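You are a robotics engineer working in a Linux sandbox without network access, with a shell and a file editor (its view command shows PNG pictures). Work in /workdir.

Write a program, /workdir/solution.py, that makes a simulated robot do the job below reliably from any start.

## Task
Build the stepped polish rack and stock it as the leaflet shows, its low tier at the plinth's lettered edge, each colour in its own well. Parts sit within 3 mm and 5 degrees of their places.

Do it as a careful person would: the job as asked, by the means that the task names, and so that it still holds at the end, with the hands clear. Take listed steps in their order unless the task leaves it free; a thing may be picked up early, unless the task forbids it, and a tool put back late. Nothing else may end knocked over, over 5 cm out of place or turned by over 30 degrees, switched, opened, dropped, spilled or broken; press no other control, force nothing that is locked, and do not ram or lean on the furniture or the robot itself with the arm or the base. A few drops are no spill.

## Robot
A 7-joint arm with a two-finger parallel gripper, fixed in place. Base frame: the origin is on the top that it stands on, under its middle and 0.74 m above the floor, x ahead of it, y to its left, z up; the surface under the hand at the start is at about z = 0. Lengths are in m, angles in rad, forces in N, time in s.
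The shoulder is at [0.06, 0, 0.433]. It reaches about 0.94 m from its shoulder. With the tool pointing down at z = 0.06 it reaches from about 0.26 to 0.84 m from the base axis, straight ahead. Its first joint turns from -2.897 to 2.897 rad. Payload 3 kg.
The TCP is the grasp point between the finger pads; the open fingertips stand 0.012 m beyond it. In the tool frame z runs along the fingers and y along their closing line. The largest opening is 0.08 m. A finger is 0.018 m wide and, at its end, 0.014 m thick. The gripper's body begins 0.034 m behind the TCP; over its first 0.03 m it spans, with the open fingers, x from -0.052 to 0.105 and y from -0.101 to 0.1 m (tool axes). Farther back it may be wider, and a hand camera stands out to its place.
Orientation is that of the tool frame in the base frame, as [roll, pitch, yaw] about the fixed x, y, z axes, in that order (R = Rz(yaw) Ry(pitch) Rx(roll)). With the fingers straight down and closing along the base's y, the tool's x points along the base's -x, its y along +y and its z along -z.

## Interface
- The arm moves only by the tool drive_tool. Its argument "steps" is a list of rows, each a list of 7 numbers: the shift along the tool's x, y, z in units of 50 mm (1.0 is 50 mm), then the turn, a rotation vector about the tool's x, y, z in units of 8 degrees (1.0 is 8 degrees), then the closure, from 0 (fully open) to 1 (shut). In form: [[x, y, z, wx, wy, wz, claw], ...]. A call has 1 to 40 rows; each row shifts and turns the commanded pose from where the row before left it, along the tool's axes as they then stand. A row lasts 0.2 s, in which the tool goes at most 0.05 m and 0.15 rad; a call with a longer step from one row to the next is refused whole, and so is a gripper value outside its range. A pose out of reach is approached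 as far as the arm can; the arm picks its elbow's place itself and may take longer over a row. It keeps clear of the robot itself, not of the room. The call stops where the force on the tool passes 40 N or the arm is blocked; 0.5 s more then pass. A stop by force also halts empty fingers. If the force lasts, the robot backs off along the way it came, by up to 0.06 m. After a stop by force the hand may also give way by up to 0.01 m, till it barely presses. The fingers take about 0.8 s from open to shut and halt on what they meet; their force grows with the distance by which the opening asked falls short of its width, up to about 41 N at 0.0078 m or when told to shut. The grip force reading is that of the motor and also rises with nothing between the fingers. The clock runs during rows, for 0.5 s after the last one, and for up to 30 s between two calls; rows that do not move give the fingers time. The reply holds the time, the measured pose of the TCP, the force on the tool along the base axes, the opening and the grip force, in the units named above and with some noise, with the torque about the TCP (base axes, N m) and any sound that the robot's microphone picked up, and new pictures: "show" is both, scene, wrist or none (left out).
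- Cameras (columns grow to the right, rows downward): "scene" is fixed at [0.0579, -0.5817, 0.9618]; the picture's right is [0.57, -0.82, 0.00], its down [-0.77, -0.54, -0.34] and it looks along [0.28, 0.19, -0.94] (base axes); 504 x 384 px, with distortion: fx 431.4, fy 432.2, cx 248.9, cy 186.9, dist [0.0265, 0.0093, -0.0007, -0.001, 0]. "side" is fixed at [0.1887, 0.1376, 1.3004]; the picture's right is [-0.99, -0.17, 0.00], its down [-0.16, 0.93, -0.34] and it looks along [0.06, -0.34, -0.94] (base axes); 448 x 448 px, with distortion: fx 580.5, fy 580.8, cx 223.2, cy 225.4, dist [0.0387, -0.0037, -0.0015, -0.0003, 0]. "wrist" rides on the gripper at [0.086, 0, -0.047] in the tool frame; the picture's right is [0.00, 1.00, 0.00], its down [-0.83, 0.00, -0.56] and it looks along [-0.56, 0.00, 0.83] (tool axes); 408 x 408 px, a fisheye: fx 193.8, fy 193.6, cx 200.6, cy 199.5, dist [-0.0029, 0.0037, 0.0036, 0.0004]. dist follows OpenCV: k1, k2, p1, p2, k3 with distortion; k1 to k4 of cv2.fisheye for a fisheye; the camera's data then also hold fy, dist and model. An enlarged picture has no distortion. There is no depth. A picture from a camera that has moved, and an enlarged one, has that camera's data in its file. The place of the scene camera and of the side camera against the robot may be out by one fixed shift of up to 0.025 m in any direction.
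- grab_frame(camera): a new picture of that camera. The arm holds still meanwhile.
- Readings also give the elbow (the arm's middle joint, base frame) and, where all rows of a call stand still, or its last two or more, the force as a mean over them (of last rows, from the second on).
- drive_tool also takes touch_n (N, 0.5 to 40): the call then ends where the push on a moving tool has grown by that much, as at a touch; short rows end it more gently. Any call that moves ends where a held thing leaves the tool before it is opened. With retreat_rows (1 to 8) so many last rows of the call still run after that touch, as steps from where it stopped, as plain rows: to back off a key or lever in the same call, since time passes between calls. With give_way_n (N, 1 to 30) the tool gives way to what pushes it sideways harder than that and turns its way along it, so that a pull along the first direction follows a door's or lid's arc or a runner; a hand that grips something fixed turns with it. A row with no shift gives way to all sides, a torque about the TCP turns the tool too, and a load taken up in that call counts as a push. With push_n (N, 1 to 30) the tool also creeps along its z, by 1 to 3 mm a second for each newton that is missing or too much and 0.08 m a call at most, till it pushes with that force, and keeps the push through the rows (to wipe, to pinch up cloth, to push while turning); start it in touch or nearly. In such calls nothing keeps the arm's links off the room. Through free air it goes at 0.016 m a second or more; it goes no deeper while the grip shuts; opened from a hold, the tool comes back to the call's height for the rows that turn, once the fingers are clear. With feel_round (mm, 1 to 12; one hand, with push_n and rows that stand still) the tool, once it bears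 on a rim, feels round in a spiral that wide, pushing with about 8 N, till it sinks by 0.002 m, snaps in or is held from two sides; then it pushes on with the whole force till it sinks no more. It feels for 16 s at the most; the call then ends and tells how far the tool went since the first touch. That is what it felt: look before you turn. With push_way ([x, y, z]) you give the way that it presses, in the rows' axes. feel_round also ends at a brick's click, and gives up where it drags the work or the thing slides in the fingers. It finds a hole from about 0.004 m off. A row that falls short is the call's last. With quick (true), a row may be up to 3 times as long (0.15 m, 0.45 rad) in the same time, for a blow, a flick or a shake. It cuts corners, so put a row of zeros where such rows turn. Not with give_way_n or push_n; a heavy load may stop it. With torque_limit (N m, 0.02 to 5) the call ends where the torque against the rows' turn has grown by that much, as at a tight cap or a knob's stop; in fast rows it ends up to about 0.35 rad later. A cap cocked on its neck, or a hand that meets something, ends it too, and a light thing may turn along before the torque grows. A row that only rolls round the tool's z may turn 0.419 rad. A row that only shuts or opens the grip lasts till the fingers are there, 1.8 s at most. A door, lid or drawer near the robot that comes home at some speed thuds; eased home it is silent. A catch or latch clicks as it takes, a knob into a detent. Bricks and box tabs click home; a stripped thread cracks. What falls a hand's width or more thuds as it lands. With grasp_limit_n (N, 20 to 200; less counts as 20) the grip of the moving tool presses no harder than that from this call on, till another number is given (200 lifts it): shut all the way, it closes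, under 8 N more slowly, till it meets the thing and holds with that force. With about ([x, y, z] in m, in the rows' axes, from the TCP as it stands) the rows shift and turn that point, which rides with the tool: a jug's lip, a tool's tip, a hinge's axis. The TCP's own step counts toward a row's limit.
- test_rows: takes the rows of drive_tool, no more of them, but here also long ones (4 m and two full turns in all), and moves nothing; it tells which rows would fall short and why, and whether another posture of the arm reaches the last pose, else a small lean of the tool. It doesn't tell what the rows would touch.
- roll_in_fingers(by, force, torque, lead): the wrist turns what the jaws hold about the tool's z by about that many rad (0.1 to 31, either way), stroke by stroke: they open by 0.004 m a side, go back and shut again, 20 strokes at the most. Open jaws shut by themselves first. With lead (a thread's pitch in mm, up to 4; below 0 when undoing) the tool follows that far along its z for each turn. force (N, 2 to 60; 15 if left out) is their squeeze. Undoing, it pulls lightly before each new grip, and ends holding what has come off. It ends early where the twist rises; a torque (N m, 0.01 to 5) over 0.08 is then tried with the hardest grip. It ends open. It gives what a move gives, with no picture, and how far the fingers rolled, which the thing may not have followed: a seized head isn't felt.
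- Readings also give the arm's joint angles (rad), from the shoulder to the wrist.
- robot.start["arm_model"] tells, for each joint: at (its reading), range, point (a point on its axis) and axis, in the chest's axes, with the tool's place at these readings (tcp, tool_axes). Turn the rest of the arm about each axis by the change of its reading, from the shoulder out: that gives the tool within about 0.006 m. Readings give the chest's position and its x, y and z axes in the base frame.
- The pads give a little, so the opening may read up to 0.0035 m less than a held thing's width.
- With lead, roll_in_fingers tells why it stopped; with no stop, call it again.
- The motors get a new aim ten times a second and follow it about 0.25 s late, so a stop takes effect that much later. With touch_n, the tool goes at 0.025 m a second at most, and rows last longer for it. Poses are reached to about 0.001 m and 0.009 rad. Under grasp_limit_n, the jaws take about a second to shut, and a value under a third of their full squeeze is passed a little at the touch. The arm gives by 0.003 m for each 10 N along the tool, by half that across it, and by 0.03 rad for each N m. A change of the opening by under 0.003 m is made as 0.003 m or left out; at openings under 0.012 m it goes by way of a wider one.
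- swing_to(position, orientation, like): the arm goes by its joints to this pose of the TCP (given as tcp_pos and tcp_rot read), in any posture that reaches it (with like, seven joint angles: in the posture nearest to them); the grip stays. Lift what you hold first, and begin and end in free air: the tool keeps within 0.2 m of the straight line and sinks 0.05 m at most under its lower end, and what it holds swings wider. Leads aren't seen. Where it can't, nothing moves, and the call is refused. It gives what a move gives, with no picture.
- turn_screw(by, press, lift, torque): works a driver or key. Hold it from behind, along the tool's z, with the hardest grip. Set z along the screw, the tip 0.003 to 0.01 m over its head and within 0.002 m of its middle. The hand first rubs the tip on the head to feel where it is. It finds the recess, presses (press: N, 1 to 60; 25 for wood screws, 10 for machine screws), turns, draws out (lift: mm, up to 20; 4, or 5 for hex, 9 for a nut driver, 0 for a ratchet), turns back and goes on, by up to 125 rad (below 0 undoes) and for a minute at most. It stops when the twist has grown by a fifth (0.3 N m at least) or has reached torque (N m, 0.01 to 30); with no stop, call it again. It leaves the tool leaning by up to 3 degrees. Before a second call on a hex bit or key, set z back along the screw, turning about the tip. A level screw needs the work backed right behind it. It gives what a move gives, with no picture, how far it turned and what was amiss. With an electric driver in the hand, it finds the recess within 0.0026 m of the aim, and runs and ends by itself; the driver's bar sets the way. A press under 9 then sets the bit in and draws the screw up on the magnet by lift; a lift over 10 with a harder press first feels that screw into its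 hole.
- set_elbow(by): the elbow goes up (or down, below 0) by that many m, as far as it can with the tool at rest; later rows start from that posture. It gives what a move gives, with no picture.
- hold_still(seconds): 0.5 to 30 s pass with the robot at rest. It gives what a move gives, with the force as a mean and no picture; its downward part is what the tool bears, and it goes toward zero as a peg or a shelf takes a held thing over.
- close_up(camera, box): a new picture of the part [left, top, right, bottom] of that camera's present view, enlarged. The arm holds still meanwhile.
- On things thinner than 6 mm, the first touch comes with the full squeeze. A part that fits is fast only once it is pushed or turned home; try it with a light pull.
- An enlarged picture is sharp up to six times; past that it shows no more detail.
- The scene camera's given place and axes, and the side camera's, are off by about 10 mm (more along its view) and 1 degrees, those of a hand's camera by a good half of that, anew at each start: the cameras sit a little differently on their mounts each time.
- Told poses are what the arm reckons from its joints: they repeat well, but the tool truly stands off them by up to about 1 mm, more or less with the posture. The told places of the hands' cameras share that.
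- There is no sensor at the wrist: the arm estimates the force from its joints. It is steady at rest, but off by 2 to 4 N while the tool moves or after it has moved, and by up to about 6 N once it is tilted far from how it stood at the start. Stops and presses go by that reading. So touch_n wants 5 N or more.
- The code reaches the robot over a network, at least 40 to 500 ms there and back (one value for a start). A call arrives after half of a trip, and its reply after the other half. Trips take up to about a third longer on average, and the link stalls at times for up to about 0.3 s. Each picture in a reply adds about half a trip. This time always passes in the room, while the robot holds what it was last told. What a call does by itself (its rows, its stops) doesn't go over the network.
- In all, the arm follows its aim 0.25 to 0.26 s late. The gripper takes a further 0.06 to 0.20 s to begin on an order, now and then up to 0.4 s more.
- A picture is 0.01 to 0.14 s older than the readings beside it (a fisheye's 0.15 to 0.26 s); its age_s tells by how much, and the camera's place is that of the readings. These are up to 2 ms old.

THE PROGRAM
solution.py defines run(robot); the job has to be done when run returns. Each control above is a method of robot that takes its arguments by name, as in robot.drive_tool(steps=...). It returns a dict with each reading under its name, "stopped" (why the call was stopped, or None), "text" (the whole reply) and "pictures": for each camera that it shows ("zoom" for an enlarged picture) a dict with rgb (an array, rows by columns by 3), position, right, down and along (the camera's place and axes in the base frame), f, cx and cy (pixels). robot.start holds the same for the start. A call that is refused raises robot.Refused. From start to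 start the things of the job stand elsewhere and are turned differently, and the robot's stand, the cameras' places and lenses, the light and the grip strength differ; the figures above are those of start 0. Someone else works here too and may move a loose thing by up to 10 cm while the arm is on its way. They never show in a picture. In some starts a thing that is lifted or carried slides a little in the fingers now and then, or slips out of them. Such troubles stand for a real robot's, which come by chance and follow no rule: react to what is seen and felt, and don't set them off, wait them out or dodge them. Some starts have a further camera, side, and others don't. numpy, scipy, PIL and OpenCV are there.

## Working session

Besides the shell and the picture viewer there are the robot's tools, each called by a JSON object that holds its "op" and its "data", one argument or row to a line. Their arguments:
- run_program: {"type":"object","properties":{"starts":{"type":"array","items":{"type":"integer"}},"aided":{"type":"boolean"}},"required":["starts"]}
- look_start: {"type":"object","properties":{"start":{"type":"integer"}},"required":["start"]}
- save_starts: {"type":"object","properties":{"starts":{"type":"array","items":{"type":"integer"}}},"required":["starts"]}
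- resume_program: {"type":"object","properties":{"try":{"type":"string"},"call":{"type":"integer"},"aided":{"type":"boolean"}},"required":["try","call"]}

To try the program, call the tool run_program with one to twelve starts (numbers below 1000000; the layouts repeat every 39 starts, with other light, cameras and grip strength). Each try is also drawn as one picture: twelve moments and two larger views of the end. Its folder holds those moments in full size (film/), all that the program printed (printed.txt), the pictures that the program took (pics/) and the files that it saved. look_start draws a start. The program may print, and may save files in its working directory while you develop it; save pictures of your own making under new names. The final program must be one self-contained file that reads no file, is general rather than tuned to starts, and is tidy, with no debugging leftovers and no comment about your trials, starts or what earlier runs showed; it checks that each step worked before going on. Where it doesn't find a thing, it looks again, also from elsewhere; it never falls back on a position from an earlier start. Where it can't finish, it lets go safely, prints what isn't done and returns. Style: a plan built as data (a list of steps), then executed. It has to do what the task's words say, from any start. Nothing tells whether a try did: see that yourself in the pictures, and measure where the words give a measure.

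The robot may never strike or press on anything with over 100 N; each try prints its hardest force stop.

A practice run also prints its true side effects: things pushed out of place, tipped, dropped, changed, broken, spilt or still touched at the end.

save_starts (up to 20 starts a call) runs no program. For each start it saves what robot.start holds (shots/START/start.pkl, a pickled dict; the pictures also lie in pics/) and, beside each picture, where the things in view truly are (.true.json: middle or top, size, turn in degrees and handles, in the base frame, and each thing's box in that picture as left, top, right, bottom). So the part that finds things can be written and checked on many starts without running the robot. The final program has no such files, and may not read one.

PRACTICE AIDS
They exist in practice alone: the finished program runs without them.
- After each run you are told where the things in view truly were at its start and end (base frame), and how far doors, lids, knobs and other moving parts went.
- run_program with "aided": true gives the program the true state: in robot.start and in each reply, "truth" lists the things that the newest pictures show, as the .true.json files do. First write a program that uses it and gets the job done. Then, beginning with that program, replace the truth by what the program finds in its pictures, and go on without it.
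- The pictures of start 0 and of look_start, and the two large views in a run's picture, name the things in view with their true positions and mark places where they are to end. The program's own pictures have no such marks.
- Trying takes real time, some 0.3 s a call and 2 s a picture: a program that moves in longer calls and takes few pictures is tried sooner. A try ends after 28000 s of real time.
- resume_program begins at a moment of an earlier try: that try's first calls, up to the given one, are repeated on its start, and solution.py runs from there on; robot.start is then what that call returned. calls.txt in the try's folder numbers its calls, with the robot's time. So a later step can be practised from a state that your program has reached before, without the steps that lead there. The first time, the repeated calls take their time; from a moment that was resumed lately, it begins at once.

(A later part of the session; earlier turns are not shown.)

```bash
cd /workdir && cat src/e_arm* src/f_control*
```

```text
# ---------------------------------------------------------------- the arm's geometry

SHOULDER = np.array([0.06, 0.0, 0.433])
UPPER_ARM = np.array([0.0825, 0.0, 0.316])
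FOREARM = np.array([-0.0825, 0.0, 0.384])
WRIST_TO_TCP = np.array([-0.088, 0.0, 0.207])
JOINT_RANGE = np.array([[-2.862, 2.862], [-1.728, 1.728], [-2.862, 2.862], [0.105, 3.037],
                        [-2.862, 2.862], [-0.576, 3.124], [-3.648, 2.077]])
HEADROOM, HEADROOM_FROM = 0.68, 0.34

# Balls that cover the links: the joint they follow, their place from the shoulder, elbow or wrist, their radius.
LINK_BALLS = [(1, 0, 0.055, 0, 0.07), (1, 0, -0.055, 0, 0.07), (1, 0, 0, 0.1, 0.07), (2, 0, 0, 0.19, 0.065),
              (2, 0.04, 0.02, 0.26, 0.07), (3, 0, 0.05, 0, 0.065), (3, 0, -0.05, 0, 0.065), (3, -0.06, 0, 0.07, 0.07),
              (3, -0.0825, 0, 0.14, 0.06), (4, 0, 0.05, -0.17, 0.055), (4, 0, 0.08, -0.09, 0.045), (4, 0, 0.065, 0, 0.06),
              (5, 0, -0.01, 0, 0.056), (5, -0.088, 0, -0.03, 0.055), (5, -0.088, 0, 0.03, 0.052), (5, -0.088, 0, 0.075, 0.047),
              (6, -0.045, -0.045, 0.082, 0.034)]

# The robot keeps the balls of its wrist and of its hand out of those round its base and round its turning trunk.
WRIST_BALLS = slice(9, 16)
HAND_BALLS = np.array([[-0.029, 0, -0.065, 0.027], [0, -0.069, -0.063, 0.035], [0, 0.085, -0.055, 0.021], [0.092, 0, -0.072, 0.02]])
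BASE_BALLS = np.array([[0.045, 0.004, 0.13, 0.115], [0.067, 0.005, 0.172, 0.099], [-0.02, 0, 0.14, 0.1]])
TRUNK_BALLS = np.array([[-0.003, -0.009, -0.151, 0.075], [-0.01, -0.092, -0.096, 0.047], [0.002, 0.083, 0.002, 0.063], [0, -0.075, -0.008, 0.072]])


def spin(axis, angles):
    """Rotation matrices about y (1) or z (2) for an array of angles."""
    a, b = (2, 0) if axis == 1 else (0, 1)
    out = np.zeros(np.shape(angles) + (3, 3))
    out[..., axis, axis] = 1
    out[..., a, a] = out[..., b, b] = np.cos(angles)
    out[..., b, a] = np.sin(angles)
    out[..., a, b] = -out[..., b, a]
    return out


def forward(joints):
    """For rows of joint angles: the tool's poses and the link balls (x, y, z, radius)."""
    joints = np.atleast_2d(joints)
    axes = list(itertools.accumulate((spin(2 - k % 2, joints[:, k]) for k in range(7)), np.matmul))
    elbow = SHOULDER + axes[2] @ UPPER_ARM
    wrist = elbow + axes[3] @ FOREARM
    origins = [SHOULDER] * 3 + [elbow, wrist, wrist, wrist + axes[5] @ (WRIST_TO_TCP * EX)]
    balls = np.zeros((len(joints), len(LINK_BALLS), 4))
    for k, (joint, *place, radius) in enumerate(LINK_BALLS):
        balls[:, k, :3], balls[:, k, 3] = origins[joint] + axes[joint] @ place, radius
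    poses = np.tile(np.eye(4), (len(joints), 1, 1))
    poses[:, :3, :3], poses[:, :3, 3] = axes[6], wrist + axes[5] @ WRIST_TO_TCP
    return poses, balls


def placed(balls, axes, origins):
    """The balls as carried by each of some frames."""
    return np.dstack([balls[:, :3] @ axes.transpose(0, 2, 1) + origins, np.tile(balls[:, 3], (len(axes), 1))])


def postures(pose):
    """All the joint angles, finely sampled, that put the tool at the pose."""
    q7 = np.arange(*JOINT_RANGE[6], 0.008)
    hand = pose[:3, :3] @ spin(2, -q7)
    span = pose[:3, 3] - hand @ WRIST_TO_TCP - SHOULDER
    upper, lower = np.linalg.norm(UPPER_ARM), np.linalg.norm(FOREARM)
    crook = math.atan2(UPPER_ARM[0], UPPER_ARM[2]) - math.atan2(FOREARM[0], FOREARM[2])
    found = []
    with np.errstate(invalid="ignore"):
        q4 = crook + np.arccos((dot(span, span) - upper ** 2 - lower ** 2) / (2 * upper * lower))
        in_forearm = spin(1, -q4) @ UPPER_ARM + FOREARM
        in_hand = np.einsum("nij,ni->nj", hand, span)
        opening = np.arccos(in_forearm[:, 2] / np.hypot(in_hand[:, 0], in_hand[:, 2]))
        for sign in (1, -1):
            q6 = wrap(sign * opening - np.arctan2(in_hand[:, 0], in_hand[:, 2]))
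            rolled = np.einsum("nij,nj->ni", spin(1, q6), in_hand) * np.sign(in_forearm[:, :1])
            q5 = np.arctan2(-rolled[:, 1], rolled[:, 0])
            arm = hand @ spin(1, -q6) @ spin(2, -q5) @ spin(1, -q4)
            for flip in (1, -1):
                found.append(np.c_[np.arctan2(flip * arm[:, 1, 2], flip * arm[:, 0, 2]), flip * np.arccos(arm[:, 2, 2]),
                                   np.arctan2(flip * arm[:, 2, 1], -flip * arm[:, 2, 0]), q4, q5, q6, q7])
    found = np.vstack(found)
    return found[((found > JOINT_RANGE[:, 0] + 0.02) & (found < JOINT_RANGE[:, 1] - 0.02)).all(1)]


def strain(joints):
    """How awkward postures are: twisted upper arm or forearm, joints near their stops."""
    room = np.minimum(joints - JOINT_RANGE[:, 0], JOINT_RANGE[:, 1] - joints)
    near_stops = np.maximum(0, 1 - room / np.array([0.4, 0.4, 0.4, 0.12, 0.4, 0.4, 0.3])) ** 2
    swivel = np.sin(joints[..., 1]) * np.sin(joints[..., 2])
    return 3 * near_stops.sum(-1) + 0.5 * joints[..., 2] ** 2 + 4 * swivel ** 2 + 0.15 * joints[..., 4] ** 2


def follow(joints, poses):
    """The postures that the arm passes through, from joints on, as its tool follows the poses; or None
    if it cannot, or only by whirling a joint."""
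    passed = [joints]
    for pose in poses:
        length, angle = gap(forward(joints)[0][0], pose)
        for _ in range(10):
            tools = forward(joints + 1e-5 * np.eye(8, 7, -1))[0]
            miss = offset(tools[0], pose)
            if np.abs(miss).max() < 0.001:
                break
            steps = inverse(tools[0]) @ tools[1:] * 1e5
            rates = np.c_[steps[:, :3, 3], steps[:, 2, 1], steps[:, 0, 2], steps[:, 1, 0]]
            for _ in range(2):
                wanted = joints + rates @ np.linalg.solve(rates.T @ rates + 1e-5 * np.eye(6), miss)
                rates[(wanted < JOINT_RANGE[:, 0]) | (wanted > JOINT_RANGE[:, 1])] = 0
            joints = np.clip(wanted, *JOINT_RANGE.T)
        else:
            return None
        if np.abs(joints - passed[-1]).max() > 0.02 + 11 * length + 3 * angle:
            return None
        passed.append(joints)
    return np.array(passed)


def between(start, end, length=0.03, angle=0.15):
    """Poses at even steps along the straight way from start (left out) to end."""
    six = offset(start, end)
    count = max(1, math.ceil(np.linalg.norm(six[:3]) / length), math.ceil(np.linalg.norm(six[3:]) / angle))
    return [start @ nudge(six * (k + 1) / count) for k in range(count)]


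def aim(place, azimuth, pitch=0.0, roll=0.0):
    """The tool pointing down with its camera towards azimuth; pitch above zero lifts the camera's side."""
    return level(*place, azimuth) @ turn(EX * math.pi) @ turn(EY * pitch) @ turn(EX * roll)


# ---------------------------------------------------------------- clearance

PALM = [box((-0.022, 0.022), (-0.088, 0.088), (-0.064, -0.034)), box((-0.024, 0.024), (-0.096, 0.096), (-0.064, -0.0365)),
        box((-0.026, 0.026), (-0.102, 0.102), (-0.064, -0.041)), box((-0.033, 0.033), (-0.104, 0.104), (-0.1, -0.058)), box((-0.053, 0), (-0.02, 0.02), (-0.1, -0.043)),
        box((0.072, 0.096), (-0.014, 0.014), (-0.06, -0.04)), box((0.08, 0.106), (-0.014, 0.014), (-0.075, -0.054)),
        box((0.02, 0.09), (-0.009, 0.009), (-0.11, -0.06))]
STAND = [box((-0.2, 0.148), (-0.132, 0.217), (0.068, 0.101)), box((-0.13, 0.1), (-0.11, 0.15), (0, 0.07)),
         box((-0.195, -0.105), (0.115, 0.205), (0.1, 1.5))]
BALK_SIZE = np.array([0.012, 0.012, 0.02, 0.12, 0.12, 0.4])
COMPASS = circle(1, 0, 24)[:, :2]


def fingers(opening):
    return [box((-half, half), (sign * opening / 2, sign * (opening / 2 + thick)), along) for sign in (1, -1)
            for half, thick, along in ((0.008, 0.0142, (-0.006, 0.011)), (0.01, 0.02, (-0.018, -0.006)), (0.011, 0.027, (-0.034, -0.018)))]


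def hand(opening, *loads):
    """The hand's solids in the tool's axes, with those of loads: pairs of a pose in these axes and boxes."""
    return Solids([(np.eye(4), PALM + fingers(opening)), *loads])


def fingertips(opening):
    return np.array(list(itertools.product((-0.009, 0.009), (-opening / 2 - 0.014, opening / 2 + 0.014), [0.012])))


PALM_CORNERS = Shape("palm", PALM).corners


class Room:
    """What the arm must keep clear of: things, its stand, the top, all that lies far from the known ground,
    and whatever hangs overhead along the wall behind the leaflet. Balks are tool poses that did not work out."""

    def __init__(self, bodies, ground, balks):
        self.balks = balks
        self.things = Solids([(np.eye(4), STAND)] + [(b.pose, b.shape.solids) for b in bodies])
        self.bounds = np.maximum((np.array(ground)[:, :2] @ COMPASS.T).max(0) + 0.21, COMPASS @ SHOULDER[:2] + 0.25)
        self.eaves = COMPASS, COMPASS @ SHOULDER[:2] + HEADROOM_FROM
        for leaflet in (b for b in bodies if b.shape is LEAFLET):
            back = unit(leaflet.pose[:2, 1])[None]
            self.eaves = back, back @ leaflet.pose[:2, 3] - 0.1

    def hand_gap(self, solids, pose):
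        corners = carry(pose, PALM_CORNERS)
        return min(self.things.gap_to(solids, pose), corners[:, 2].min() - TRAY_FLOOR,
                   (self.bounds - corners[:, :2] @ COMPASS.T).min())

    def arm_gaps(self, joints):
        """For rows of joint angles, the least gap of the links to anything."""
        poses, balls = forward(joints)
        centres, radii = balls[..., :3], balls[..., 3]
        overhead = np.maximum(HEADROOM - centres[..., 2], (self.eaves[1] - centres[..., :2] @ self.eaves[0].T).min(2)) - radii
        around = (self.bounds - centres[..., :2] @ COMPASS.T).min(2) - radii
        outer = np.hstack([balls[:, WRIST_BALLS], placed(HAND_BALLS, poses[:, :3, :3], poses[:, None, :3, 3])])
        inner = np.hstack([np.tile(BASE_BALLS, (len(poses), 1, 1)), placed(TRUNK_BALLS, spin(2, np.atleast_2d(joints)[:, 0]), SHOULDER)])
        to_self = np.linalg.norm(outer[:, :, None, :3] - inner[:, None, :, :3], axis=3) - outer[..., 3:] - inner[:, None, :, 3]
        return np.minimum.reduce([self.things.gap_to_balls(balls), to_self.min((1, 2)),
                                  np.minimum.reduce([overhead, around, centres[..., 2] - radii - TRAY_FLOOR]).min(1)])

    def gap_along(self, joints, solids):
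        return min(self.arm_gaps(joints).min(), *(self.hand_gap(solids, pose) for pose in forward(joints)[0]))

    def balked(self, route):
        """How many of the balks lie on a route."""
        return sum(any(np.abs(offset(pose, balk) / BALK_SIZE).max() < 1 for pose in route) for balk in self.balks)

    def posture(self, route, near=None):
        """The cost of the best posture from which the tool can follow a route, and the joints at the route's end."""
        def effort(joints):
            return strain(joints) + (0 if near is None else 0.08 * np.abs(joints - near).sum(-1))

        options = postures(route[0])
        options = options[np.argsort(effort(options))][:360:6]
        best = math.inf, None
        if len(options):
            costs = effort(options) + crowding(self.arm_gaps(options))
            poses = [pose for start, end in zip(route, route[1:]) for pose in between(start, end)]
            for index in np.argsort(costs)[:3]:
                passed = follow(options[index], poses) if costs[index] < best[0] - 0.5 else None
                cost = math.inf if passed is None else effort(passed).max() + crowding(self.arm_gaps(passed).min())
                if cost < best[0]:
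                    best = float(cost), passed[-1]
        return best[0] + 4 * self.balked(route), best[1]


def crowding(gap, ample=0.02):
    """The cost of passing something with this gap."""
    return np.where(gap < MM, math.inf, 4 * np.maximum(0, 1 - gap / ample) ** 3)


# ---------------------------------------------------------------- commanding the robot

WIDEST = 0.08


class Trouble(Exception):
    """Something did not go as planned; the step that met it is tried again."""
    weight = 1


class Absence(Trouble):
    """A thing was not found in a thorough search."""
    weight = 3


class Impasse(Trouble):
    """There is no way to go on with a step as things stand."""
    weight = 6


class Hindrance(Trouble):
    """The arm did not get to where it was sent."""


class Arm:
    """The robot's controls in terms of poses, with its latest readings and the poses that it has balked at."""

    def __init__(self, robot):
        self.robot = robot
        self.mount = Body(None, np.eye(4))
        self.claw, self.holding, self.balks = 0.0, None, []
        self._note(robot.start, None)

    def _note(self, reply, goal):
        self.pose = shift(*reply["tcp_pos"])
        self.pose[:3, :3] = Rotation.from_euler("xyz", reply["tcp_rot"]).as_matrix()
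        self.joints = np.array(reply["joint angles"], float)
        self.opening = float(reply["gripper_width"])
        self.stopped = reply["stopped"]
        shortfall = np.max(np.array(gap(self.pose, goal)) / (1.5 * MM, 0.015)) if goal is not None else math.inf
        self.goal = self.pose if self.stopped or shortfall > 1 else goal
        if self.holding is not None and (self.opening < self.holding / 3 or "left the tool" in (self.stopped or "")):
            self.holding = None
            raise Trouble("the part slipped out of the fingers")
        if "blocked" in (self.stopped or "") or (goal is not None and not self.stopped and shortfall > 3):
            self._balk(goal)
        return not self.stopped

    def _balk(self, goal):
        self.balks.append(shift(*0.025 * unit((goal - self.pose)[:3, 3])) @ self.pose)
        raise Hindrance(f"the arm falls short ({self.stopped or 'out of reach'})")

    def swing(self, joints, pose=None, splits=2):
        """Goes by the joints to a posture: in halves if the robot finds no way there, and at last by rows."""
        pose = forward(joints)[0][0] if pose is None else pose
        angles = Rotation.from_matrix(pose[:3, :3]).as_euler("xyz")
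        try:
            reply = self.robot.swing_to(position=pose[:3, 3].tolist(), orientation=angles.tolist(), like=joints.tolist())
        except self.robot.Refused:
            if splits:
                self.swing((self.joints + joints) / 2, None, splits - 1)
                self.swing(joints, pose, splits - 1)
            else:
                self.move(*forward(np.linspace(self.joints, joints, 8)[1:-1])[0], pose)
        else:
            if not self._note(reply, pose):
                self._balk(pose)

    def drive(self, *route, stride=0.025, **options):
        """Moves straight from pose to pose; tells whether the tool got through without a stop."""
        poses = [self.goal]
        for pose in route:
            if max(gap(poses[-1], pose)) > 0.02 * MM:
                poses += between(poses[-1], pose, stride, 4 * stride)
        rows = [offset(a, b) / np.repeat([0.05, 8 * DEG], 3) for a, b in zip(poses, poses[1:])]
        for first in range(0, len(rows), 40):
            steps = [row.tolist() + [self.claw] for row in rows[first:first + 40]]
            if not self._note(self.robot.drive_tool(steps=steps, **options), poses[first + len(steps)]):
                return False
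        return True

    def move(self, *route, **options):
        """Like drive, where a stop means trouble."""
        if not self.drive(*route, **options):
            self._balk(route[-1])

    def set_fingers(self, opening):
        claw, self.holding = float(np.clip(1 - opening / WIDEST, 0, 1)), None
        if claw != self.claw:
            self.claw = claw
            self._note(self.robot.drive_tool(steps=[[0.0] * 6 + [claw]]), self.goal)

    def look(self, points=(), field=0.07):
        """A whole picture, then enlarged ones that cover the points with fields about that wide."""
        self._note(self.robot.hold_still(seconds=0.5), self.goal)
        whole = View(self.robot.grab_frame(camera="wrist")["pictures"]["wrist"], self.opening, self.mount)
        return [whole] + self.zoom(whole, points, field)

    def zoom(self, whole, points, field=0.07):
        views = []
        for point in points:
            pixel = whole.pixels(point)
            if whole.framed(pixel, 10) and not any(view.framed(view.pixels(point), 70) for view in views):
                half = np.clip(whole.focal[0] * field / 2 / np.linalg.norm(point - whole.pose[:3, 3]), 30, 75)
                centre = np.clip(pixel, half, whole.size - half)
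                reply = self.robot.close_up(camera="wrist", box=[int(v) for v in np.r_[centre - half, centre + half]])
                views.append(View(reply["pictures"]["zoom"], self.opening, self.mount))
        return views
```

```bash
cd /workdir && cat src/i_routes* src/g_plan*
```

```text
# ---------------------------------------------------------------- choosing grasps, routes and viewpoints

SLACK = 4.5 * MM
FOLDED = 2.96


@dataclass(eq=False)
class Stage:
    """Poses that a part may be brought to, the tool's ways there with their costs, and how high the hand may stay."""
    poses: list
    ways: list
    slack: float


@dataclass(eq=False)
class Leg:
    """One end of a transfer: the part's pose there, the tool's way out as shifts, and the joints at its end."""
    pose: np.ndarray
    way: list
    cost: float
    joints: np.ndarray = None


@dataclass(eq=False)
class Transfer:
    part: Body
    grasp: Grasp
    take: Leg
    put: Leg

    @property
    def cost(self):
        return self.grasp.cost + self.take.cost + self.put.cost


def along(way, pose):
    return [shift(*step) @ pose for step in way]


def alike(kind, poses):
    return [pose @ twin for pose in poses for twin in kind.twins]


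def at_rest(kind, pose):
    """How a part comes to rest that is set down at a pose: a rail swings round its bar till it hangs."""
    return level(*carry(pose, BAR_HEIGHT * EZ) - BAR_HEIGHT * EZ, yaw_of(pose)) if kind is RAILS else pose


def legs(kind, grasp, poses, ways, room, slack=0.0, touch=0.0):
    """The legs that the hand has room for if it may stay high by slack, and the part seem to graze things by touch;
    the cheapest first."""
    bare, laden = hand(grasp.opening), hand(grasp.width, (inverse(grasp.pose), kind.shape.solids))
    found = []
    for pose in poses:
        tool = pose @ grasp.pose
        if tool[2, 2] > -0.45 or carry(tool, fingertips(grasp.opening))[:, 2].min() < kind.shape.underside(pose) - 0.5 * MM:
            continue
        at_part = crowding(min(room.hand_gap(bare, shift(z=slack) @ tool), room.hand_gap(bare, backed_off(tool))), 0.012)
        for extra, way in ways if at_part < math.inf else []:
            route = along(way, tool)
            passed = between(route[1], route[-1], 0.02)
            cost = extra + max(at_part, crowding(min(room.hand_gap(laden, p) for p in passed) + MM + touch, 0.008))
            found.append(Leg(pose, way, float(cost)))
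            if cost <= extra + at_part:
                break
    return sorted((leg for leg in found if leg.cost < math.inf), key=lambda leg: leg.cost)


def best_leg(options, grasp, room, near, limit=math.inf):
    """The leg that is cheapest, and under a limit, once the arm's posture counts too; or None."""
    best = None
    for leg in options:
        if leg.cost >= limit:
            break
        cost, joints = room.posture(along(leg.way, leg.pose @ grasp.pose), near)
        if leg.cost + cost < limit:
            best, limit = Leg(leg.pose, leg.way, leg.cost + cost, joints), leg.cost + cost - 0.1
    return best


def ways_out(kind, place):
    """Straight up, up a little and then away from the robot or towards it, or aslant; each with its cost."""
    up, outward = (kind.depth + 0.008) * EZ, unit((place - SHOULDER) * (1, 1, 0))
    return ([(cost, [0 * up, up, up + rise * EZ + out * outward]) for cost, rise, out in
             ((0, 0.04, 0), (0.5, 0.04, 0.04), (1, 0.03, 0.08), (1, 0.04, -0.05))]
            + [(12, [0 * up, aside, 2 * aside + 0.04 * EZ]) for aside in circle(0.02, 0.008, 8)])


def ways_in(step, seat):
    """From the seat up to where the part waits: inward of its mates, so that the camera sees them."""
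    kind = step.kind
    inward = -np.sign(np.mean([point[0] for _, point, _ in step.mates]))
    hover = seat[:3, :3] @ (np.array(kind.hover) * (inward, 1, 1)) + kind.depth * EZ
    return [(0, [0 * EZ, hover[2] * EZ, hover]), (1, [0 * EZ, hover[2] * EZ]), (2, [0 * EZ, (kind.depth + 0.012) * EZ])]


def best_transfer(kind, rooms, stage, joints, rough):
    """The cheapest way to bring one of the parts, each given with the room round it, to a stage; or None."""
    targets = alike(kind, stage.poses)
    choices = [(grasp, part, kind.twins) for grasp in kind.grasps for part in rooms]
    choices += [(grasp, part, spins(1)) for part in rooms if part.astray or part.lean > 0.1 for grasp in improvised(kind, part.pose)]
    best, limit = None, math.inf
    for grasp, part, twins in sorted(choices, key=lambda choice: choice[0].cost):
        if grasp.cost < limit and (rough or not grasp.rough):
            room = rooms[part]
            takes = legs(kind, grasp, [part.pose @ twin for twin in twins], ways_out(kind, part.place), room, touch=3 * MM * part.astray)
            puts = legs(kind, grasp.settled, targets, stage.ways, room, stage.slack) if takes else []
            take = best_leg(takes, grasp, room, joints, limit - grasp.cost - puts[0].cost) if puts else None
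            put = best_leg(puts, grasp.settled, room, take.joints, limit - grasp.cost - take.cost) if take else None
            if put:
                best = Transfer(part, grasp, take, put)
                limit = best.cost - 0.1
    return best


def next_transfer(kind, rooms, stages, joints):
    """The transfer that brings a part to the earliest of the stages from which it can be brought on to the first; or None."""
    for k, stage in enumerate(stages):
        while transfer := best_transfer(kind, rooms, stage, joints, rough=k > 0):
            moved = Body(kind.shape, at_rest(kind, transfer.put.pose), astray=True)
            if k == 0 or next_transfer(kind, {moved: rooms[transfer.part]}, stages[:k], transfer.put.joints):
                return transfer
            stage = replace(stage, poses=[p for p in stage.poses if not np.allclose(at_rest(kind, p)[:3, 2:], moved.pose[:3, 2:])])
    return None


def rises(room, solids, pose, joints):
    """Ever longer routes that lead up from a pose, each with the joints at its end. Where the arm would fold too
    tightly, the hand also moves away from the robot, or leans that way."""
    near, outward = min(room.gap_along(joints[None], solids), 0.01), unit((pose[:3, 3] - SHOULDER) * (1, 1, 0))
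    found = [([pose], joints)]
    for rise in (0.01, 0.015, 0.025, 0.03, 0.04, 0.05, 0.06):
        route, last = found[-1]
        plumb = shift(z=rise) @ route[-1]
        pivot = shift(*plumb[:3, 3] - 0.04 * EZ)
        lean = pivot @ turn(np.cross(EZ, outward) * min(6 * rise, 0.12)) @ inverse(pivot)
        for higher in (plumb, shift(*2 * rise * outward) @ plumb, lean @ plumb):
            passed = follow(last, between(route[-1], higher, 0.02))
            if (passed is not None and passed[-1, 3] <= max(FOLDED, joints[3]) and room.gap_along(passed, solids) > near - MM
                    and room.balked([higher]) <= room.balked([pose])):
                found.append((route + [higher], passed[-1]))
                break
        else:
            break
    return found


def swept(first, last):
    return np.linspace(first, last, 2 + int(np.abs(last - first).max() / 0.04))


def roominess(room, solids, pose):
    return min(room.hand_gap(solids, pose), solids.underside(pose) - 2 * TRAY_FLOOR)


def passable(room, solids, passed, margins):
    """Whether the hand keeps these margins in the postures passed, and the arm half as much."""
    return ((room.arm_gaps(passed) > margins / 2).all()
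            and all(roominess(room, solids, pose) > margin for pose, margin in zip(forward(passed)[0], margins)))


def detour(room, solids, first, last, ample):
    """Postures that lead from first to last round all obstacles, found by growing a random tree from each; or None."""
    ends = np.array([first, last])
    spare = np.array([min(roominess(room, solids, forward(end)[0][0]), 2 * room.arm_gaps(end)[0]) - MM for end in ends])

    def free(one, other):
        passed = swept(one, other)
        margins = (spare + 0.02 * np.abs(passed[:, None] - ends).max(2)).min(1)
        return passable(room, solids, passed, np.minimum(margins, ample))

    def nearest(tree, joints):
        return min(tree, key=lambda path: np.abs(path[-1] - joints) @ (2, 2, 1, 2, 1, 1, 0.5))

    random, trees = np.random.default_rng(0), [[[first]], [[last]]]
    for count in range(600):
        wish = first + (last - first) * random.uniform(0, 1, 7) + random.normal(0, 0.3, 7) - (0, 0.3, 0, 0.15, 0, 0, 0)
        path = nearest(trees[count % 2], wish)
        step = path[-1] + (wish - path[-1]) * min(1, random.uniform(0.1, 0.7) / np.abs(wish - path[-1]).max())
        step = np.clip(step, JOINT_RANGE[:, 0] + 0.05, JOINT_RANGE[:, 1] - 0.05)
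        if free(path[-1], step):
            trees[count % 2].append(path + [step])
            other = nearest(trees[1 - count % 2], step)
            if free(step, other[-1]):
                stops = (path + [step] + other[::-1])[::-1 if count % 2 else 1]
                kept = [0]
                while kept[-1] < len(stops) - 1:
                    kept.append(next(k for k in range(len(stops) - 1, kept[-1], -1) if free(stops[kept[-1]], stops[k])))
                return [stops[k] for k in kept[1:]]
    return None


def passage(room, solids, start, start_joints, end, end_joints):
    """The lowest roomy passage between two poses: the route to climb, the postures to swing to, and the route
    down from the last of these."""
    climbs, descents = rises(room, solids, start, start_joints), rises(room, solids, end, end_joints)
    pairs = sorted(itertools.product(range(len(climbs)), range(len(descents))), key=lambda pair: pair[0] ** 2 + pair[1] ** 2)
    for ample in (0.026, 0.014, 0.005):
        for (up, first), (down, last) in ((climbs[i], descents[j]) for i, j in pairs):
            passed = swept(first, last)
            if passable(room, solids, passed, np.full(len(passed), ample)):
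                return up, [last], down[::-1]
        (up, first), (down, last) = climbs[:4][-1], descents[:4][-1]
        stops = detour(room, solids, first, last, ample)
        if stops:
            return up, stops, down[::-1]
    raise Hindrance("there is no clear way for the arm")


def viewpoints(target, eyes, screens):
    """The tool's poses, each after its cost, in which the camera sees a target from one of the eyes (cost, place)."""
    poses = []
    for (extra, eye), azimuth, pitch in itertools.product(eyes, range(0, 360, 20), (0, 20, -20)):
        tool = leaning((0, 0, 0), azimuth, pitch)
        tool[:3, 3] = eye - carry(tool, MOUNT[:3, 3])
        sight = unit(carry(inverse(tool @ MOUNT), target))
        if sight[2] > 0.75 and sight[1] < 0.2 and all(
                clear_share(carry(inverse(b.pose), [target]), carry(inverse(b.pose), eye), b.shape.screens, MM) == 1 for b in screens):
            poses.append((extra + 4 * (1 - sight[2]) + (pitch / 40) ** 2, tool))
    return poses


def easiest(room, solids, poses, near):
    """The best of the tool's poses (cost, pose), once its room and the arm's posture count too, with the joints; or None."""
    options = [(cost + crowding(room.hand_gap(solids, tool) - 0.01), tool) for cost, tool in poses]
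    best, least = None, math.inf
    for cost, tool in sorted(options, key=lambda option: option[0]):
        if cost >= least:
            break
        strained, joints = room.posture([tool], near)
        if cost + strained < least:
            best, least = (tool, joints), cost + strained
    return best


# ---------------------------------------------------------------- ways to hold the parts

@dataclass(eq=False)
class Grasp:
    """The tool's pose in a part's axes, the width it holds, the opening it comes with, what speaks against it, whether
    it is too rough to fit the part with, how far short it may be taken, and the pose that it settles into once the
    part is lifted, if that is another."""
    pose: np.ndarray
    width: float
    opening: float
    cost: float
    rough: bool = False
    spare: float = 4.5 * MM
    settles: np.ndarray = None

    @property
    def settled(self):
        return self if self.settles is None else replace(self, pose=self.settles, settles=None)


@dataclass(eq=False)
class Pinch:
    """Points by which a part can be pinched however it lies: the direction across the part there (along it if it is
    round), its width, and how far past such a point the fingertips should reach and have to."""
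    points: list
    axis: np.ndarray
    width: float
    bites: tuple
    round: bool = False


@dataclass(eq=False)
class Kind:
    """How one kind of part is handled: its usual grasps, its pinches, the turns that leave it alike, the ways to set it
    down in groups that are each a move further from being fitted, how deep it goes in, where it waits over its seat,
    its points that are worth a close look, how far (degrees) it tends to turn between the pads, and the leans at which
    it can stay in its seat."""
    shape: Shape
    grasps: list
    pinches: list
    twins: list
    stances: list
    depth: float
    hover: tuple
    marks: list
    play: tuple
    wobble: tuple = (0,)


def spins(count, *rests):
    return [turn(EZ * 2 * math.pi * k / count) @ rest for k in range(count) for rest in rests or [np.eye(4)]]


def leaning(place, azimuth, pitch=0, roll=0):
    return aim(place, azimuth * DEG, pitch * DEG, roll * DEG)


def downhill(tool):
    """The steepest way down in the plane of the pads."""
    return unit(tool[2, 1] * tool[:3, 1] - EZ)


def backed_off(tool, distance=0.032):
    """The tool drawn back as steeply as its pads allow, or along its fingers if these lean far."""
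    onward = downhill(tool) if tool[:3, 2] @ downhill(tool) > math.cos(41 * DEG) else tool[:3, 2]
    return shift(*-distance * onward) @ tool


def biting(point, closing, pitch, bite):
    """The tool that closes along a direction and comes down on a point, with its lowest fingertips that far past it."""
    up = unit(EZ - closing[2] * closing)
    tool = np.eye(4)
    tool[:3, :3] = np.c_[np.cross(up, closing), closing, -up] @ turn(EY * pitch * DEG)[:3, :3]
    tip = 0.012 * tool[:3, 2]
    return shift(*point - tip + (tip @ up - (carry(tool, fingertips(0)) @ up).min() - bite) * up) @ tool


def improvised(kind, pose):
    """Grasps made up for a part as it lies."""
    own, floor = Solids([(pose, kind.shape.solids)]), kind.shape.underside(pose) - 0.3 * MM
    for pinch in kind.pinches:
        axis, opening, (ample, least) = pose[:3, :3] @ pinch.axis, min(pinch.width + 0.011, WIDEST), np.array(pinch.bites) * MM
        bare = hand(opening)
        closings = [turn(axis * roll * DEG)[:3, :3] @ unit(np.cross(EZ, axis)) for roll in (0, 12, -12, 24, -24)] if pinch.round else [axis]
        closings = [sign * c for c in closings for sign in (1, -1) if abs(axis[2] if pinch.round else c[2]) < 0.7]
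        for point, closing, pitch in itertools.product(carry(pose, pinch.points), closings, (0, 14, -14, 29, -28, -33, 37, 45)):
            lowest = carry(biting(point, closing, pitch, 0), fingertips(opening))[:, 2].min()
            deepest = min(ample, (lowest - floor) / math.sqrt(1 - closing[2] ** 2))
            for bite in np.arange(deepest, least, -max(1.5 * MM, (ample - least) / 3)):
                tool = biting(point, closing, pitch, bite)
                lever = np.linalg.norm((point - carry(pose, kind.shape.middle))[:2])
                cost = 9 + (pitch / 30) ** 2 + 8 * closing[2] ** 2 + 20 * lever + 4 * ((ample - bite) / (ample - least)) ** 2
                if all(own.gap_to(bare, backed_off(tool, distance)) > 0.5 * MM for distance in (0, 0.008)):
                    yield Grasp(inverse(pose) @ tool, pinch.width, opening, cost, kind is not SIDES, bite - least)


def side_grasps():
    return [Grasp(leaning((0, 0.034, 0.088), azimuth, pitch), 2 * SIDE_HALF, 0.024, cost + (pitch / 25) ** 2)
            for azimuth, cost in ((-90, 0), (90, 1.5)) for pitch in (0, 10, -10, 20, -20, 30, -30)]


def tier_grasps():
    across = [Grasp(biting(x * MM * EX, closing, pitch, -MM), 2 * TIER_Y, 0.053, (x / 30) ** 2 + (pitch / 15) ** 2)
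              for x in (0, 20, -20, 40, -40) for closing in (-EY, EY) for pitch in (0, 12, -12, 25)]
    by_wells = [Grasp(leaning((0, WELL_Y, TIER_TOP - (8.5 - abs(pitch) / 8) * MM), azimuth, pitch) @ shift(z=-0.012),
                      0.067, 0.076, 4 + (pitch / 30) ** 2, abs(pitch) > 10)
                for azimuth in (-90, 90) for pitch in (0, 8, -8, -15, -20, -25, -30)]
    return across + by_wells


def rail_grasps():
    """A rail that is taken aslant turns nearly into line with the pads. The foot of its near leg shows well only if
    the camera looks at it from the side."""
    def pose(x, pitch, roll, reach):
        return leaning((x * MM, 0, BAR_HEIGHT), 0, pitch, roll) @ shift(z=-reach * MM)

    def cost(x, pitch, roll, reach):
        eye = carry(pose(x, pitch, 0, reach), MOUNT[:3, 3])
        steepness = max(0, 1 - math.atan2(eye[0] - LEG_X, eye[2]) / (24 * DEG))
        return (x / 30) ** 2 + min(6, 8 * steepness ** 2) + (pitch / 8) ** 2 + (roll / 5) ** 2 + ((reach + 3) / 4.5) ** 2

    return [Grasp(pose(x, pitch, roll, reach), 2 * BAR_RADIUS, 0.014, cost(x, pitch, roll, reach), spare=min(4.5, 9.5 - reach) * MM,
                  settles=pose(x, pitch, 1.5 * np.sign(roll), reach))
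            for x in range(-30, 46, 15) for pitch in (0, 12, -12) for roll in (0, 5, -5, 10, -10) for reach in (-3, 0, 7.5)]


def bottle_grasps():
    return [Grasp(leaning((0, 0, 0.057), 0, pitch), 2 * CAP_RADIUS, 0.025, (pitch / 30) ** 2, pitch < -12) for pitch in (0, 15, -10, 30, -25)]


SIDES = Kind(
    SIDE, side_grasps(),
    [Pinch([(0, y * MM, z * MM) for y, z in ((45, 90), (0, 55), (-55, 20), (10, 14), (60, 40))], EX, 2 * SIDE_HALF, (14, 0)),
     Pinch([(0, STEP_RUN, 0.085)], EY, STEP_RUN, (4.7, 0)),
     Pinch([(0, y, STEP_TOPS[1] / 2) for y in (0.014, -0.014)], EZ, STEP_TOPS[1], (4.7, 0)),
     Pinch([(0, -0.036, STEP_TOPS[0] / 2)], EZ, STEP_TOPS[0], (4.7, 0))],
    spins(1), [spins(4), spins(12, *SIDE.falls)], SLOT_DEPTH, (0.03, 0, 0.025), [pin_foot(0), pin_foot(1)], (0.03, 2.5, 0.1))
TIERS = Kind(
    TIER, tier_grasps(),
    [Pinch([(x * MM, 0, TIER_TOP / 2) for x in (0, 35, -35, 60, -60, 85, -85)], EY, 2 * TIER_Y, (6.5, -3)),
     Pinch([(x * MM, y * MM, TIER_TOP / 2) for x in (23, -23, 80, -80) for y in (10, -10)], EZ, TIER_TOP, (12, -2))],
    spins(1), [spins(2), spins(4, turn(EY * math.pi / 2), turn(-EY * math.pi / 2)), spins(2, *TIER.falls)],
    PIN_HEIGHT, (0, -0.01, 0.04), [(x, 0, TIER_TOP) for x in (-0.075, 0.075)], (0.5, 2.5, 0.5))
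RAILS = Kind(
    RAIL, rail_grasps(),
    [Pinch([(x * MM, 0, BAR_HEIGHT) for x in (0, 25, -25, 45, -45)], EX, 2 * BAR_RADIUS, (9, 1.2), True),
     Pinch([(x, 0, z) for x in (-LEG_X, LEG_X) for z in (0.017, 0.019, 0.021)], EX, 2 * BAR_RADIUS, (7, 1.2))],
    spins(2), [RAIL.settings[:8] + RAIL.settings[-7:]], LEG_DEPTH, (0, 0.01, 0.022), [(x, 0, 0.028) for x in (-LEG_X, LEG_X)], (2.5, 0.7, 0.3), (0, -5, 5))
BOTTLES = Kind(
    BOTTLE, bottle_grasps(),
    [Pinch([(0, 0, 0.05)], EZ, 2 * CAP_RADIUS, (12, 3), True), Pinch([(0, 0, 0.02)], EZ, 2 * BOTTLE_RADIUS, (10, 3), True)],
    spins(24), [spins(1), spins(12, BOTTLE.rests[1])], WELL_DEPTH, (0, 0, 0.038), [(0, 0, 0.03)], (0.3, 0.6, 0.3))


# ---------------------------------------------------------------- the plan

@dataclass(eq=False)
class Step:
    """A part to be fitted. Each mate names a host, a point of the host, and the point of the part that goes there."""
    name: str
    kind: Kind
    mates: list
    colour: str = ""

    @property
    def sort(self):
        return self.kind.shape, self.colour

    @property
    def hosts(self):
        return list(dict.fromkeys(host for host, _, _ in self.mates))

    @property
    def needs(self):
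        """The steps that must be done first; among the bottles the order is free."""
        return [step.name for step in PLAN[:PLAN.index(self)] if step.kind is not BOTTLES]


TIER_NAMES = ["low tier", "middle tier", "top tier"]
SIDE_PLACES = {"left side": -SIDE_X, "right side": SIDE_X}
COLOURS = [["red", "orange", "yellow"], ["green", "teal", "blue"], ["purple", "pink", "black"]]

PLAN = (
    [Step(name, SIDES, [("plinth", (x, y, PLINTH_TOP - SLOT_DEPTH), (0, y, 0)) for y in (-0.06, 0.06)])
     for name, x in SIDE_PLACES.items()]
    + [Step(tier, TIERS, [(side, pin_foot(k), (x, 0, 0)) for side, x in SIDE_PLACES.items()])
       for k, tier in enumerate(TIER_NAMES)]
    + [Step(f"rail of the {tier}", RAILS, [(tier, (x, LEG_Y, TIER_TOP - LEG_DEPTH), (x, 0, 0)) for x in (-LEG_X, LEG_X)])
       for tier in TIER_NAMES]
    + [Step(f"{colour} bottle", BOTTLES, [(tier, (x, WELL_Y, TIER_TOP - WELL_DEPTH), (0, 0, 0))], colour)
       for tier, row in zip(TIER_NAMES, COLOURS) for x, colour in zip((-WELL_X, 0, WELL_X), row)]
)

HOMES = {"plinth": np.zeros(3)}
for planned in PLAN:
    HOMES[planned.name] = np.mean([HOMES[host] + point - np.array(own) for host, point, own in planned.mates], 0)
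```

```bash
cd /workdir && cat src/k_job*
```

```text
# ---------------------------------------------------------------- the job

TOUCH = 7
ATTEMPTS, ROUNDS = 6, 6
NEAREST, LEAST_ENTRY = 0.255, 3 * MM
PECKS = [(0, 0), (0, 0), (0.8, 0), (-0.8, 0), (0, 0.8), (0, -0.8), (2, 0), (-2, 0), (0, 1.8), (0, -1.8)]
SLIPS = ([(drop, 0, 0, twist) for twist in (0, -4, 4, -8, 8, -13, 13) for drop in (0, 3, 7, 12, 18, 24)]
         + [(0, stray, 0, 0) for stray in (-6, 6, -12, 12)] + [(0, 0, roll, 0) for roll in (-5, 5, -10, 10)])
SETTING_DOWN = [(0, [0 * EZ, 0.025 * EZ, 0.045 * EZ])]


class Job(Scout):
    """Carries out the steps of the plan."""

    def __init__(self, robot):
        super().__init__(robot)
        self.step = self.taken = None

    # ---- handling one part

    def take(self, kind, transfer):
        arm, bench, part, grasp = self.arm, self.bench, transfer.part, transfer.grasp
        part.pose = transfer.take.pose
        arm.set_fingers(grasp.opening)
        self.travel(along(transfer.take.way, part.pose @ grasp.pose)[-1], transfer.take.joints)
        views = arm.look(carry(part.pose, kind.marks), 0.08)
        if not bench.confirm(part, views):
            raise Trouble("the part is not where it was")
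        bench.review(views[:1], part)
        if bench.missing():
            bench.discover(views, part.place, 0.25, sure=0.6)
        route = along(transfer.take.way, part.pose @ grasp.pose)
        if bench.room(part).hand_gap(hand(grasp.opening), route[0]) < -MM:
            bench.balks.append(route[0])
            raise Trouble("the part has shifted")
        arm.move(backed_off(route[0]))
        if not (arm.drive(backed_off(route[0], 0.007), stride=0.005, touch_n=TOUCH) and arm.drive(route[0], stride=0.002, touch_n=TOUCH)):
            arm.move(backed_off(arm.pose, MM))
        if gap(arm.goal, route[0])[0] > grasp.spare + 0.5 * MM:
            bench.balks.append(route[0])
            raise Trouble("the fingers met something")
        arm.set_fingers(0)
        if not max(grasp.width - 0.006, 0.0007) < arm.opening < grasp.width + 0.003:
            bench.balks.append(route[0])
            bench.lose(part)
            arm.set_fingers(grasp.opening)
            raise Trouble("the fingers did not close on the part")
        bench.pick_up(part)
        self.taken = grasp.settled.pose @ shift(*offset(route[0], arm.goal)[:3] * (1, 0, 1))
        self.grasp, arm.holding = replace(grasp.settled, pose=self.taken), arm.opening
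        arm.move(route[1], stride=0.006)
        arm.move(route[2])

    def measure_grip(self, kind, points=()):
        """Finds how the part sits in the fingers, however it has slid; gives the views, which also cover the points.
        The pads centre the part, so what it seems to lie off their middle goes into the camera's calibration."""
        arm, bench, part = self.arm, self.bench, self.bench.held
        views = arm.look([*carry(arm.pose @ inverse(self.grasp.pose), kind.marks), *points])
        tool, rolls = views[0].tool, kind is RAILS and self.grasp.rough
        play, loose = np.maximum(kind.play, 3 * rolls), (1, 0, 1, kind is RAILS, 1, rolls)
        jaws = Solids([(tool, [slab(0.009, arm.opening / 2, (-0.034, 0.011))])])

        def slip_of(pose):
            return offset(np.eye(4), inverse(tool) @ pose @ self.taken)

        def fitted(pose, reaches):
            body = Body(part.shape if rolls else part.shape.close, tool @ nudge(slip_of(pose) * loose) @ inverse(self.taken))
            fit([Freedom([body], tool, spread((2, 0.7, 2.5), play))], views, bench.bodies, reaches)
            return body

        best, merit = None, -math.inf
        for drop, stray, *angles in SLIPS:
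            doubt = 0.004 * drop + 0.015 * abs(stray) + sum((0.2 + 0.005 * abs(angle)) / ease for angle, ease in zip(angles, play) if angle)
            if 0.9 - doubt > merit:
                slipped = shift(*drop * MM * downhill(tool)) @ tool @ shift(stray * MM) @ turn(np.r_[angles, 0] * DEG)
                body = fitted(slipped @ inverse(self.grasp.pose), (4, 2.5, 1.5, 1))
                doubt += jaws.gap_to(part.shape.body, body.pose) > 0
                best, merit = max((best, merit), (body, body.support - doubt), key=lambda pair: pair[1])
        body = fitted(best.pose, (2.5, 1.5, 1, 0.7))
        aside = slip_of(body.pose)[1]
        arm.mount.pose = shift(x=-aside * (body.support > 0.7)) @ arm.mount.pose
        part.pose, part.support = shift(*-aside * tool[:3, 1]) @ body.pose, body.support
        self.grasp.pose = inverse(part.pose) @ tool
        return views

    def lower(self, goal, clearance):
        """Brings the tool over a goal and down till the part touches, or the hand nearly does;
        tells how far short of the goal it stays."""
        arm, room, bare = self.arm, self.bench.room(), hand(self.arm.opening)
        over = shift(z=clearance) @ goal
        arm.move(shift(z=max(0, arm.goal[2, 3] - over[2, 3])) @ over, over, stride=0.008)
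        ends = [shift(z=z) @ goal for z in np.arange(-0.006, clearance, 0.5 * MM)]
        arm.drive(next((end for end in ends if room.hand_gap(bare, end) > 0.7 * MM), over), stride=0.003, touch_n=TOUCH)
        return arm.pose[2, 3] - goal[2, 3]

    def let_go(self):
        """Opens the fingers and draws them back; the part counts as lost till it is seen again."""
        self.arm.set_fingers(self.grasp.opening)
        self.give_up_part(lingers=True)
        self.arm.move(backed_off(self.arm.goal), stride=0.01)

    def give_up_part(self, lingers):
        bench = self.bench
        bench.held.pose = self.arm.pose @ inverse(self.grasp.pose)
        bench.lose(bench.held, lingers)
        bench.held = None

    def peck(self, step, twin):
        """Lowers the held part, turned as one of its twins, into its holes; looks afresh before each try."""
        arm, bench, kind, waiting = self.arm, self.bench, step.kind, self.arm.goal
        for aside in PECKS:
            mouths = [carry(bench.built[host].pose, point) + kind.depth * EZ for host, point, _ in step.mates]
            bench.measure_rack(self.measure_grip(kind, mouths), step.hosts, bench.held)
            if bench.rack_lost:
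                raise Trouble("the rack is not where it was")
            seat = bench.seat(step) @ twin
            short = self.lower(seat @ shift(*np.array(aside) * MM) @ self.grasp.pose, kind.depth + 0.005)
            if self.is_in(kind, seat, short):
                return arm.move(shift(z=0.7 * MM) @ arm.goal)
            cramped = not arm.stopped and short > kind.depth - LEAST_ENTRY
            arm.move(shift(z=waiting[2, 3] - arm.goal[2, 3]) @ arm.goal, waiting, stride=0.008)
            if cramped:
                break
        self.grasp.rough = True
        raise Trouble("the part does not go in")

    def is_in(self, kind, seat, short):
        """Whether the lowered part is in its holes. Unless it touched at just their depth, it may have turned in the
        fingers instead, and a look has to tell. Where the hand had to stop high, it may still fall a little."""
        touched = bool(self.arm.stopped)
        allowed = 3 * MM if touched else kind.depth - LEAST_ENTRY
        if short > allowed or (touched and abs(short) < 1.5 * MM):
            return short < allowed
        self.measure_grip(kind)
        off = carry(self.bench.held.pose, kind.marks) - carry(seat, kind.marks)
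        say("   is_in", touched, "%.1f" % (short * 1000), off[0] * 1000, off[-1] * 1000)
        return np.abs(off[:, :2]).max() < 3.5 * MM and -4.5 * MM < off[:, 2].min() and off[:, 2].max() < np.clip(short, 0, 0.005) + 4.5 * MM

    def set_down(self, kind, leg):
        part = self.bench.held
        self.travel(along(leg.way, leg.pose @ self.grasp.pose)[-1], leg.joints)
        self.measure_grip(kind)
        self.lower(leg.pose @ self.grasp.pose, 0.018)
        self.let_go()
        self.bench.loose.append(Body(part.shape, at_rest(kind, leg.pose), part.colour, astray=True))

    def insert(self, step, leg):
        kind, part = step.kind, self.bench.held
        self.travel(along(leg.way, leg.pose @ self.grasp.pose)[-1], leg.joints)
        self.peck(step, inverse(self.bench.seat(step)) @ leg.pose)
        if kind is TIERS:
            self.draw_outward()
        release = self.arm.goal
        self.let_go()
        for _ in range(3):
            if self.check_seat(step, part).lean < 3.5 * DEG or kind is not RAILS:
                break
            self.straighten(release)

    def check_seat(self, step, part):
        """Looks from just above whether the part that was let go is in its seat; gives it as it shows there."""
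        arm, bench = self.arm, self.bench
        arm.move(shift(z=0.02) @ arm.goal)
        aslant = shift(*-0.03 * bench.built["plinth"].pose[:3, 1]) @ arm.goal
        passed = follow(arm.joints, between(arm.goal, aslant, 0.01))
        if step.kind is RAILS and passed is not None and bench.room().gap_along(passed, self.solids()) > 0.008:
            arm.move(aslant)
        views = arm.look(carry(part.pose, step.kind.marks) if step.kind is RAILS else ())
        bench.measure_rack(views, step.hosts, part)
        seated = self.note_seated(step, views)
        if not seated:
            bench.built.pop(step.name, None)
            bench.shaken = True
            raise Trouble("the part does not sit right")
        return seated

    def straighten(self, release):
        """Pinches a part that leans in its seat upright, from the pose in which it was let go."""
        arm = self.arm
        arm.move(shift(z=0.02) @ backed_off(release), backed_off(release))
        if arm.drive(shift(z=MM) @ release, stride=0.004, touch_n=TOUCH):
            arm.set_fingers(0)
            arm.set_fingers(self.grasp.opening)
        arm.move(backed_off(arm.goal), stride=0.01)

    def draw_outward(self):
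        """Slides the rack a little away from the robot, by the tier in the hand, if it is too near to be stocked."""
        arm, bench = self.arm, self.bench
        plinth, start = bench.built["plinth"], arm.goal
        outward, back = (bench.held.place - SHOULDER) * (1, 1, 0), plinth.pose[:3, 1]
        way = shift(*back * min(NEAREST - np.linalg.norm(outward), bench.leeway))
        others = bench.room(*bench.built.values()).things
        if (way[:3, 3] @ unit(outward) > 0.008 and unit(outward) @ back > 0.7
                and others.gap_to(PLINTH.body, way @ plinth.pose) > 0.005):
            arm.drive(way @ start, stride=0.004, touch_n=3 * TOUCH)
            moved = (arm.goal - start)[:3, 3]
            bench.leeway -= np.linalg.norm(moved)
            bench.place_rack(shift(*moved) @ plinth.pose)

    # ---- working through the plan

    def resting_places(self, kind, stances):
        """Where a part may be set down: a rail across the top tier, a side on the plinth, others where tiers have lain."""
        bench, shape = self.bench, kind.shape
        if kind is RAILS:
            spots = [bench.built["top tier"].pose @ level(x, 0.013, TIER_TOP + BAR_RADIUS, math.pi / 2) for x in (-0.07, 0.023, 0.07)]
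            return [spot @ stance for spot in spots for stance in stances]
        if kind is SIDES:
            spots = [bench.built["plinth"].pose @ shift(x, 0, PLINTH_TOP) for x in (0, -0.02, 0.02)]
        else:
            lain = [b.pose for b in bench.vacated + bench.loose if b.shape is TIER and not b.astray]
            ends = max(itertools.combinations(lain, 2), key=lambda pair: gap(*pair)[0], default=())
            spots = [shift(*share * (ends[1] - ends[0])[:3, 3]) @ ends[0] for share in np.linspace(0, 1, 7)] if ends else lain
        return [spot @ shape.lowered(stance @ shift(*-shape.middle)) for spot in spots for stance in stances]

    def stages(self, step, part):
        """Where a step's part may be brought: to its seat, or else to resting places that are ever further from it."""
        bench, kind, shape = self.bench, step.kind, step.kind.shape
        things = Solids([(b.pose, b.shape.solids) for b in bench.bodies + bench.fixtures if b is not part and b.shape is not shape.holder])
        stages = [Stage([bench.seat(step)], ways_in(step, bench.seat(step)), SLACK * (kind is RAILS))]
        for stances in kind.stances:
            poses = [pose for pose in self.resting_places(kind, stances) if things.gap_to(shape.body, shift(z=0.005) @ pose) > 0.003]
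            stages.append(Stage(poses, SETTING_DOWN, 3 * SLACK * (kind is RAILS)))
        return stages

    def put(self, step, leg):
        return self.set_down(step.kind, leg) if leg.way is SETTING_DOWN[0][1] else self.insert(step, leg)

    def go_on_with_held(self, step):
        """Fits the part that is still in the hand, or else sets it down."""
        kind, room = step.kind, self.bench.room()
        for stage in self.stages(step, self.bench.held)[self.grasp.rough:]:
            options = legs(kind, self.grasp, alike(kind, stage.poses), stage.ways, room, max(stage.slack, SLACK))
            leg = best_leg(options, self.grasp, room, self.arm.joints)
            if leg:
                return self.put(step, leg)
        raise Impasse("there is no place for the part")

    def attempt(self, step):
        """Brings the step's part a stage further: into the rack, or to where it can be taken better."""
        bench, kind = self.bench, step.kind
        if not bench.built:
            self.find_front(self.survey())
        if bench.rack_lost:
            self.search_rack()
        if bench.held:
            return self.go_on_with_held(step)
        if step.sort in bench.missing():
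            return self.search(step)
        if bench.shaken:
            return self.inspect()
        parts = [b for b in bench.loose if (b.shape, b.colour) == step.sort]
        for group in [[b] for b in parts if b.astray] + [[b for b in parts if not b.astray]]:
            rooms = {part: bench.room(part) for part in group}
            transfer = rooms and next_transfer(kind, rooms, self.stages(step, group[0]), self.arm.joints)
            if transfer:
                self.take(kind, transfer)
                return self.put(step, transfer.put)
        for part in parts:
            bench.doubt(part)
        raise Absence("there is no way to take the part as it seems to lie")

    def recover(self):
        """Takes the hand back if it met trouble close to something, and notes a part that it has lost."""
        try:
            if roominess(self.bench.room(), self.solids(), self.arm.goal) < 0.012:
                self.arm.drive(backed_off(self.arm.goal, 0.03), stride=0.01, touch_n=2 * TOUCH)
        except Trouble as trouble:
            print(trouble)
        if self.bench.held and self.arm.holding is None:
            self.give_up_part(lingers=False)
            self.bench.shaken = True

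    def persist(self, name, action, done):
        """Repeats an action till its aim is reached or it has met too much trouble."""
        troubles = 0
        for _ in range(3 * ATTEMPTS):
            if done() or troubles >= ATTEMPTS:
                break
            try:
                action()
            except Trouble as trouble:
                print(f"{name}: {trouble}")
                troubles += trouble.weight
                self.recover()

    def empty_hand(self):
        """Sets a held part down on a resting place, or else lowers it till it touches and lets go."""
        arm = self.arm
        self.grasp.rough = True
        try:
            self.go_on_with_held(self.step)
        except Trouble:
            if arm.holding is None:
                raise
            arm.drive(shift(z=-self.solids().underside(arm.goal)) @ arm.goal, stride=0.005, touch_n=TOUCH)
            self.let_go()

    def perform(self, step):
        self.step = step
        self.persist(step.name, lambda: self.attempt(step), lambda: step not in self.ready())
        self.persist(step.name, self.empty_hand, lambda: not self.bench.held)

    def withdraw(self):
        """Lifts the hand well clear of everything, or as far as the arm goes."""
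        arm = self.arm
        with contextlib.suppress(Trouble):
            arm.drive(*rises(self.bench.room(), self.solids(), arm.goal, arm.joints)[:5][-1][0])

    def left_to_do(self):
        return [step for step in PLAN if step.name not in self.bench.built]

    def ready(self):
        return [step for step in self.left_to_do() if all(name in self.bench.built for name in step.needs)]


def run(robot):
    job = Job(robot)
    for count in range(ROUNDS):
        open_steps = job.left_to_do()
        for step in open_steps:
            job.perform(step)
        if count and job.left_to_do() == open_steps:
            break
        if not job.left_to_do():
            job.bench.shaken = True
            job.persist("last look", job.inspect, lambda: not job.bench.shaken)
        if not job.left_to_do():
            break
    job.withdraw()
    print("Not done: " + ", ".join(step.name for step in job.left_to_do()) if job.left_to_do() else "The rack is built and stocked.")
```

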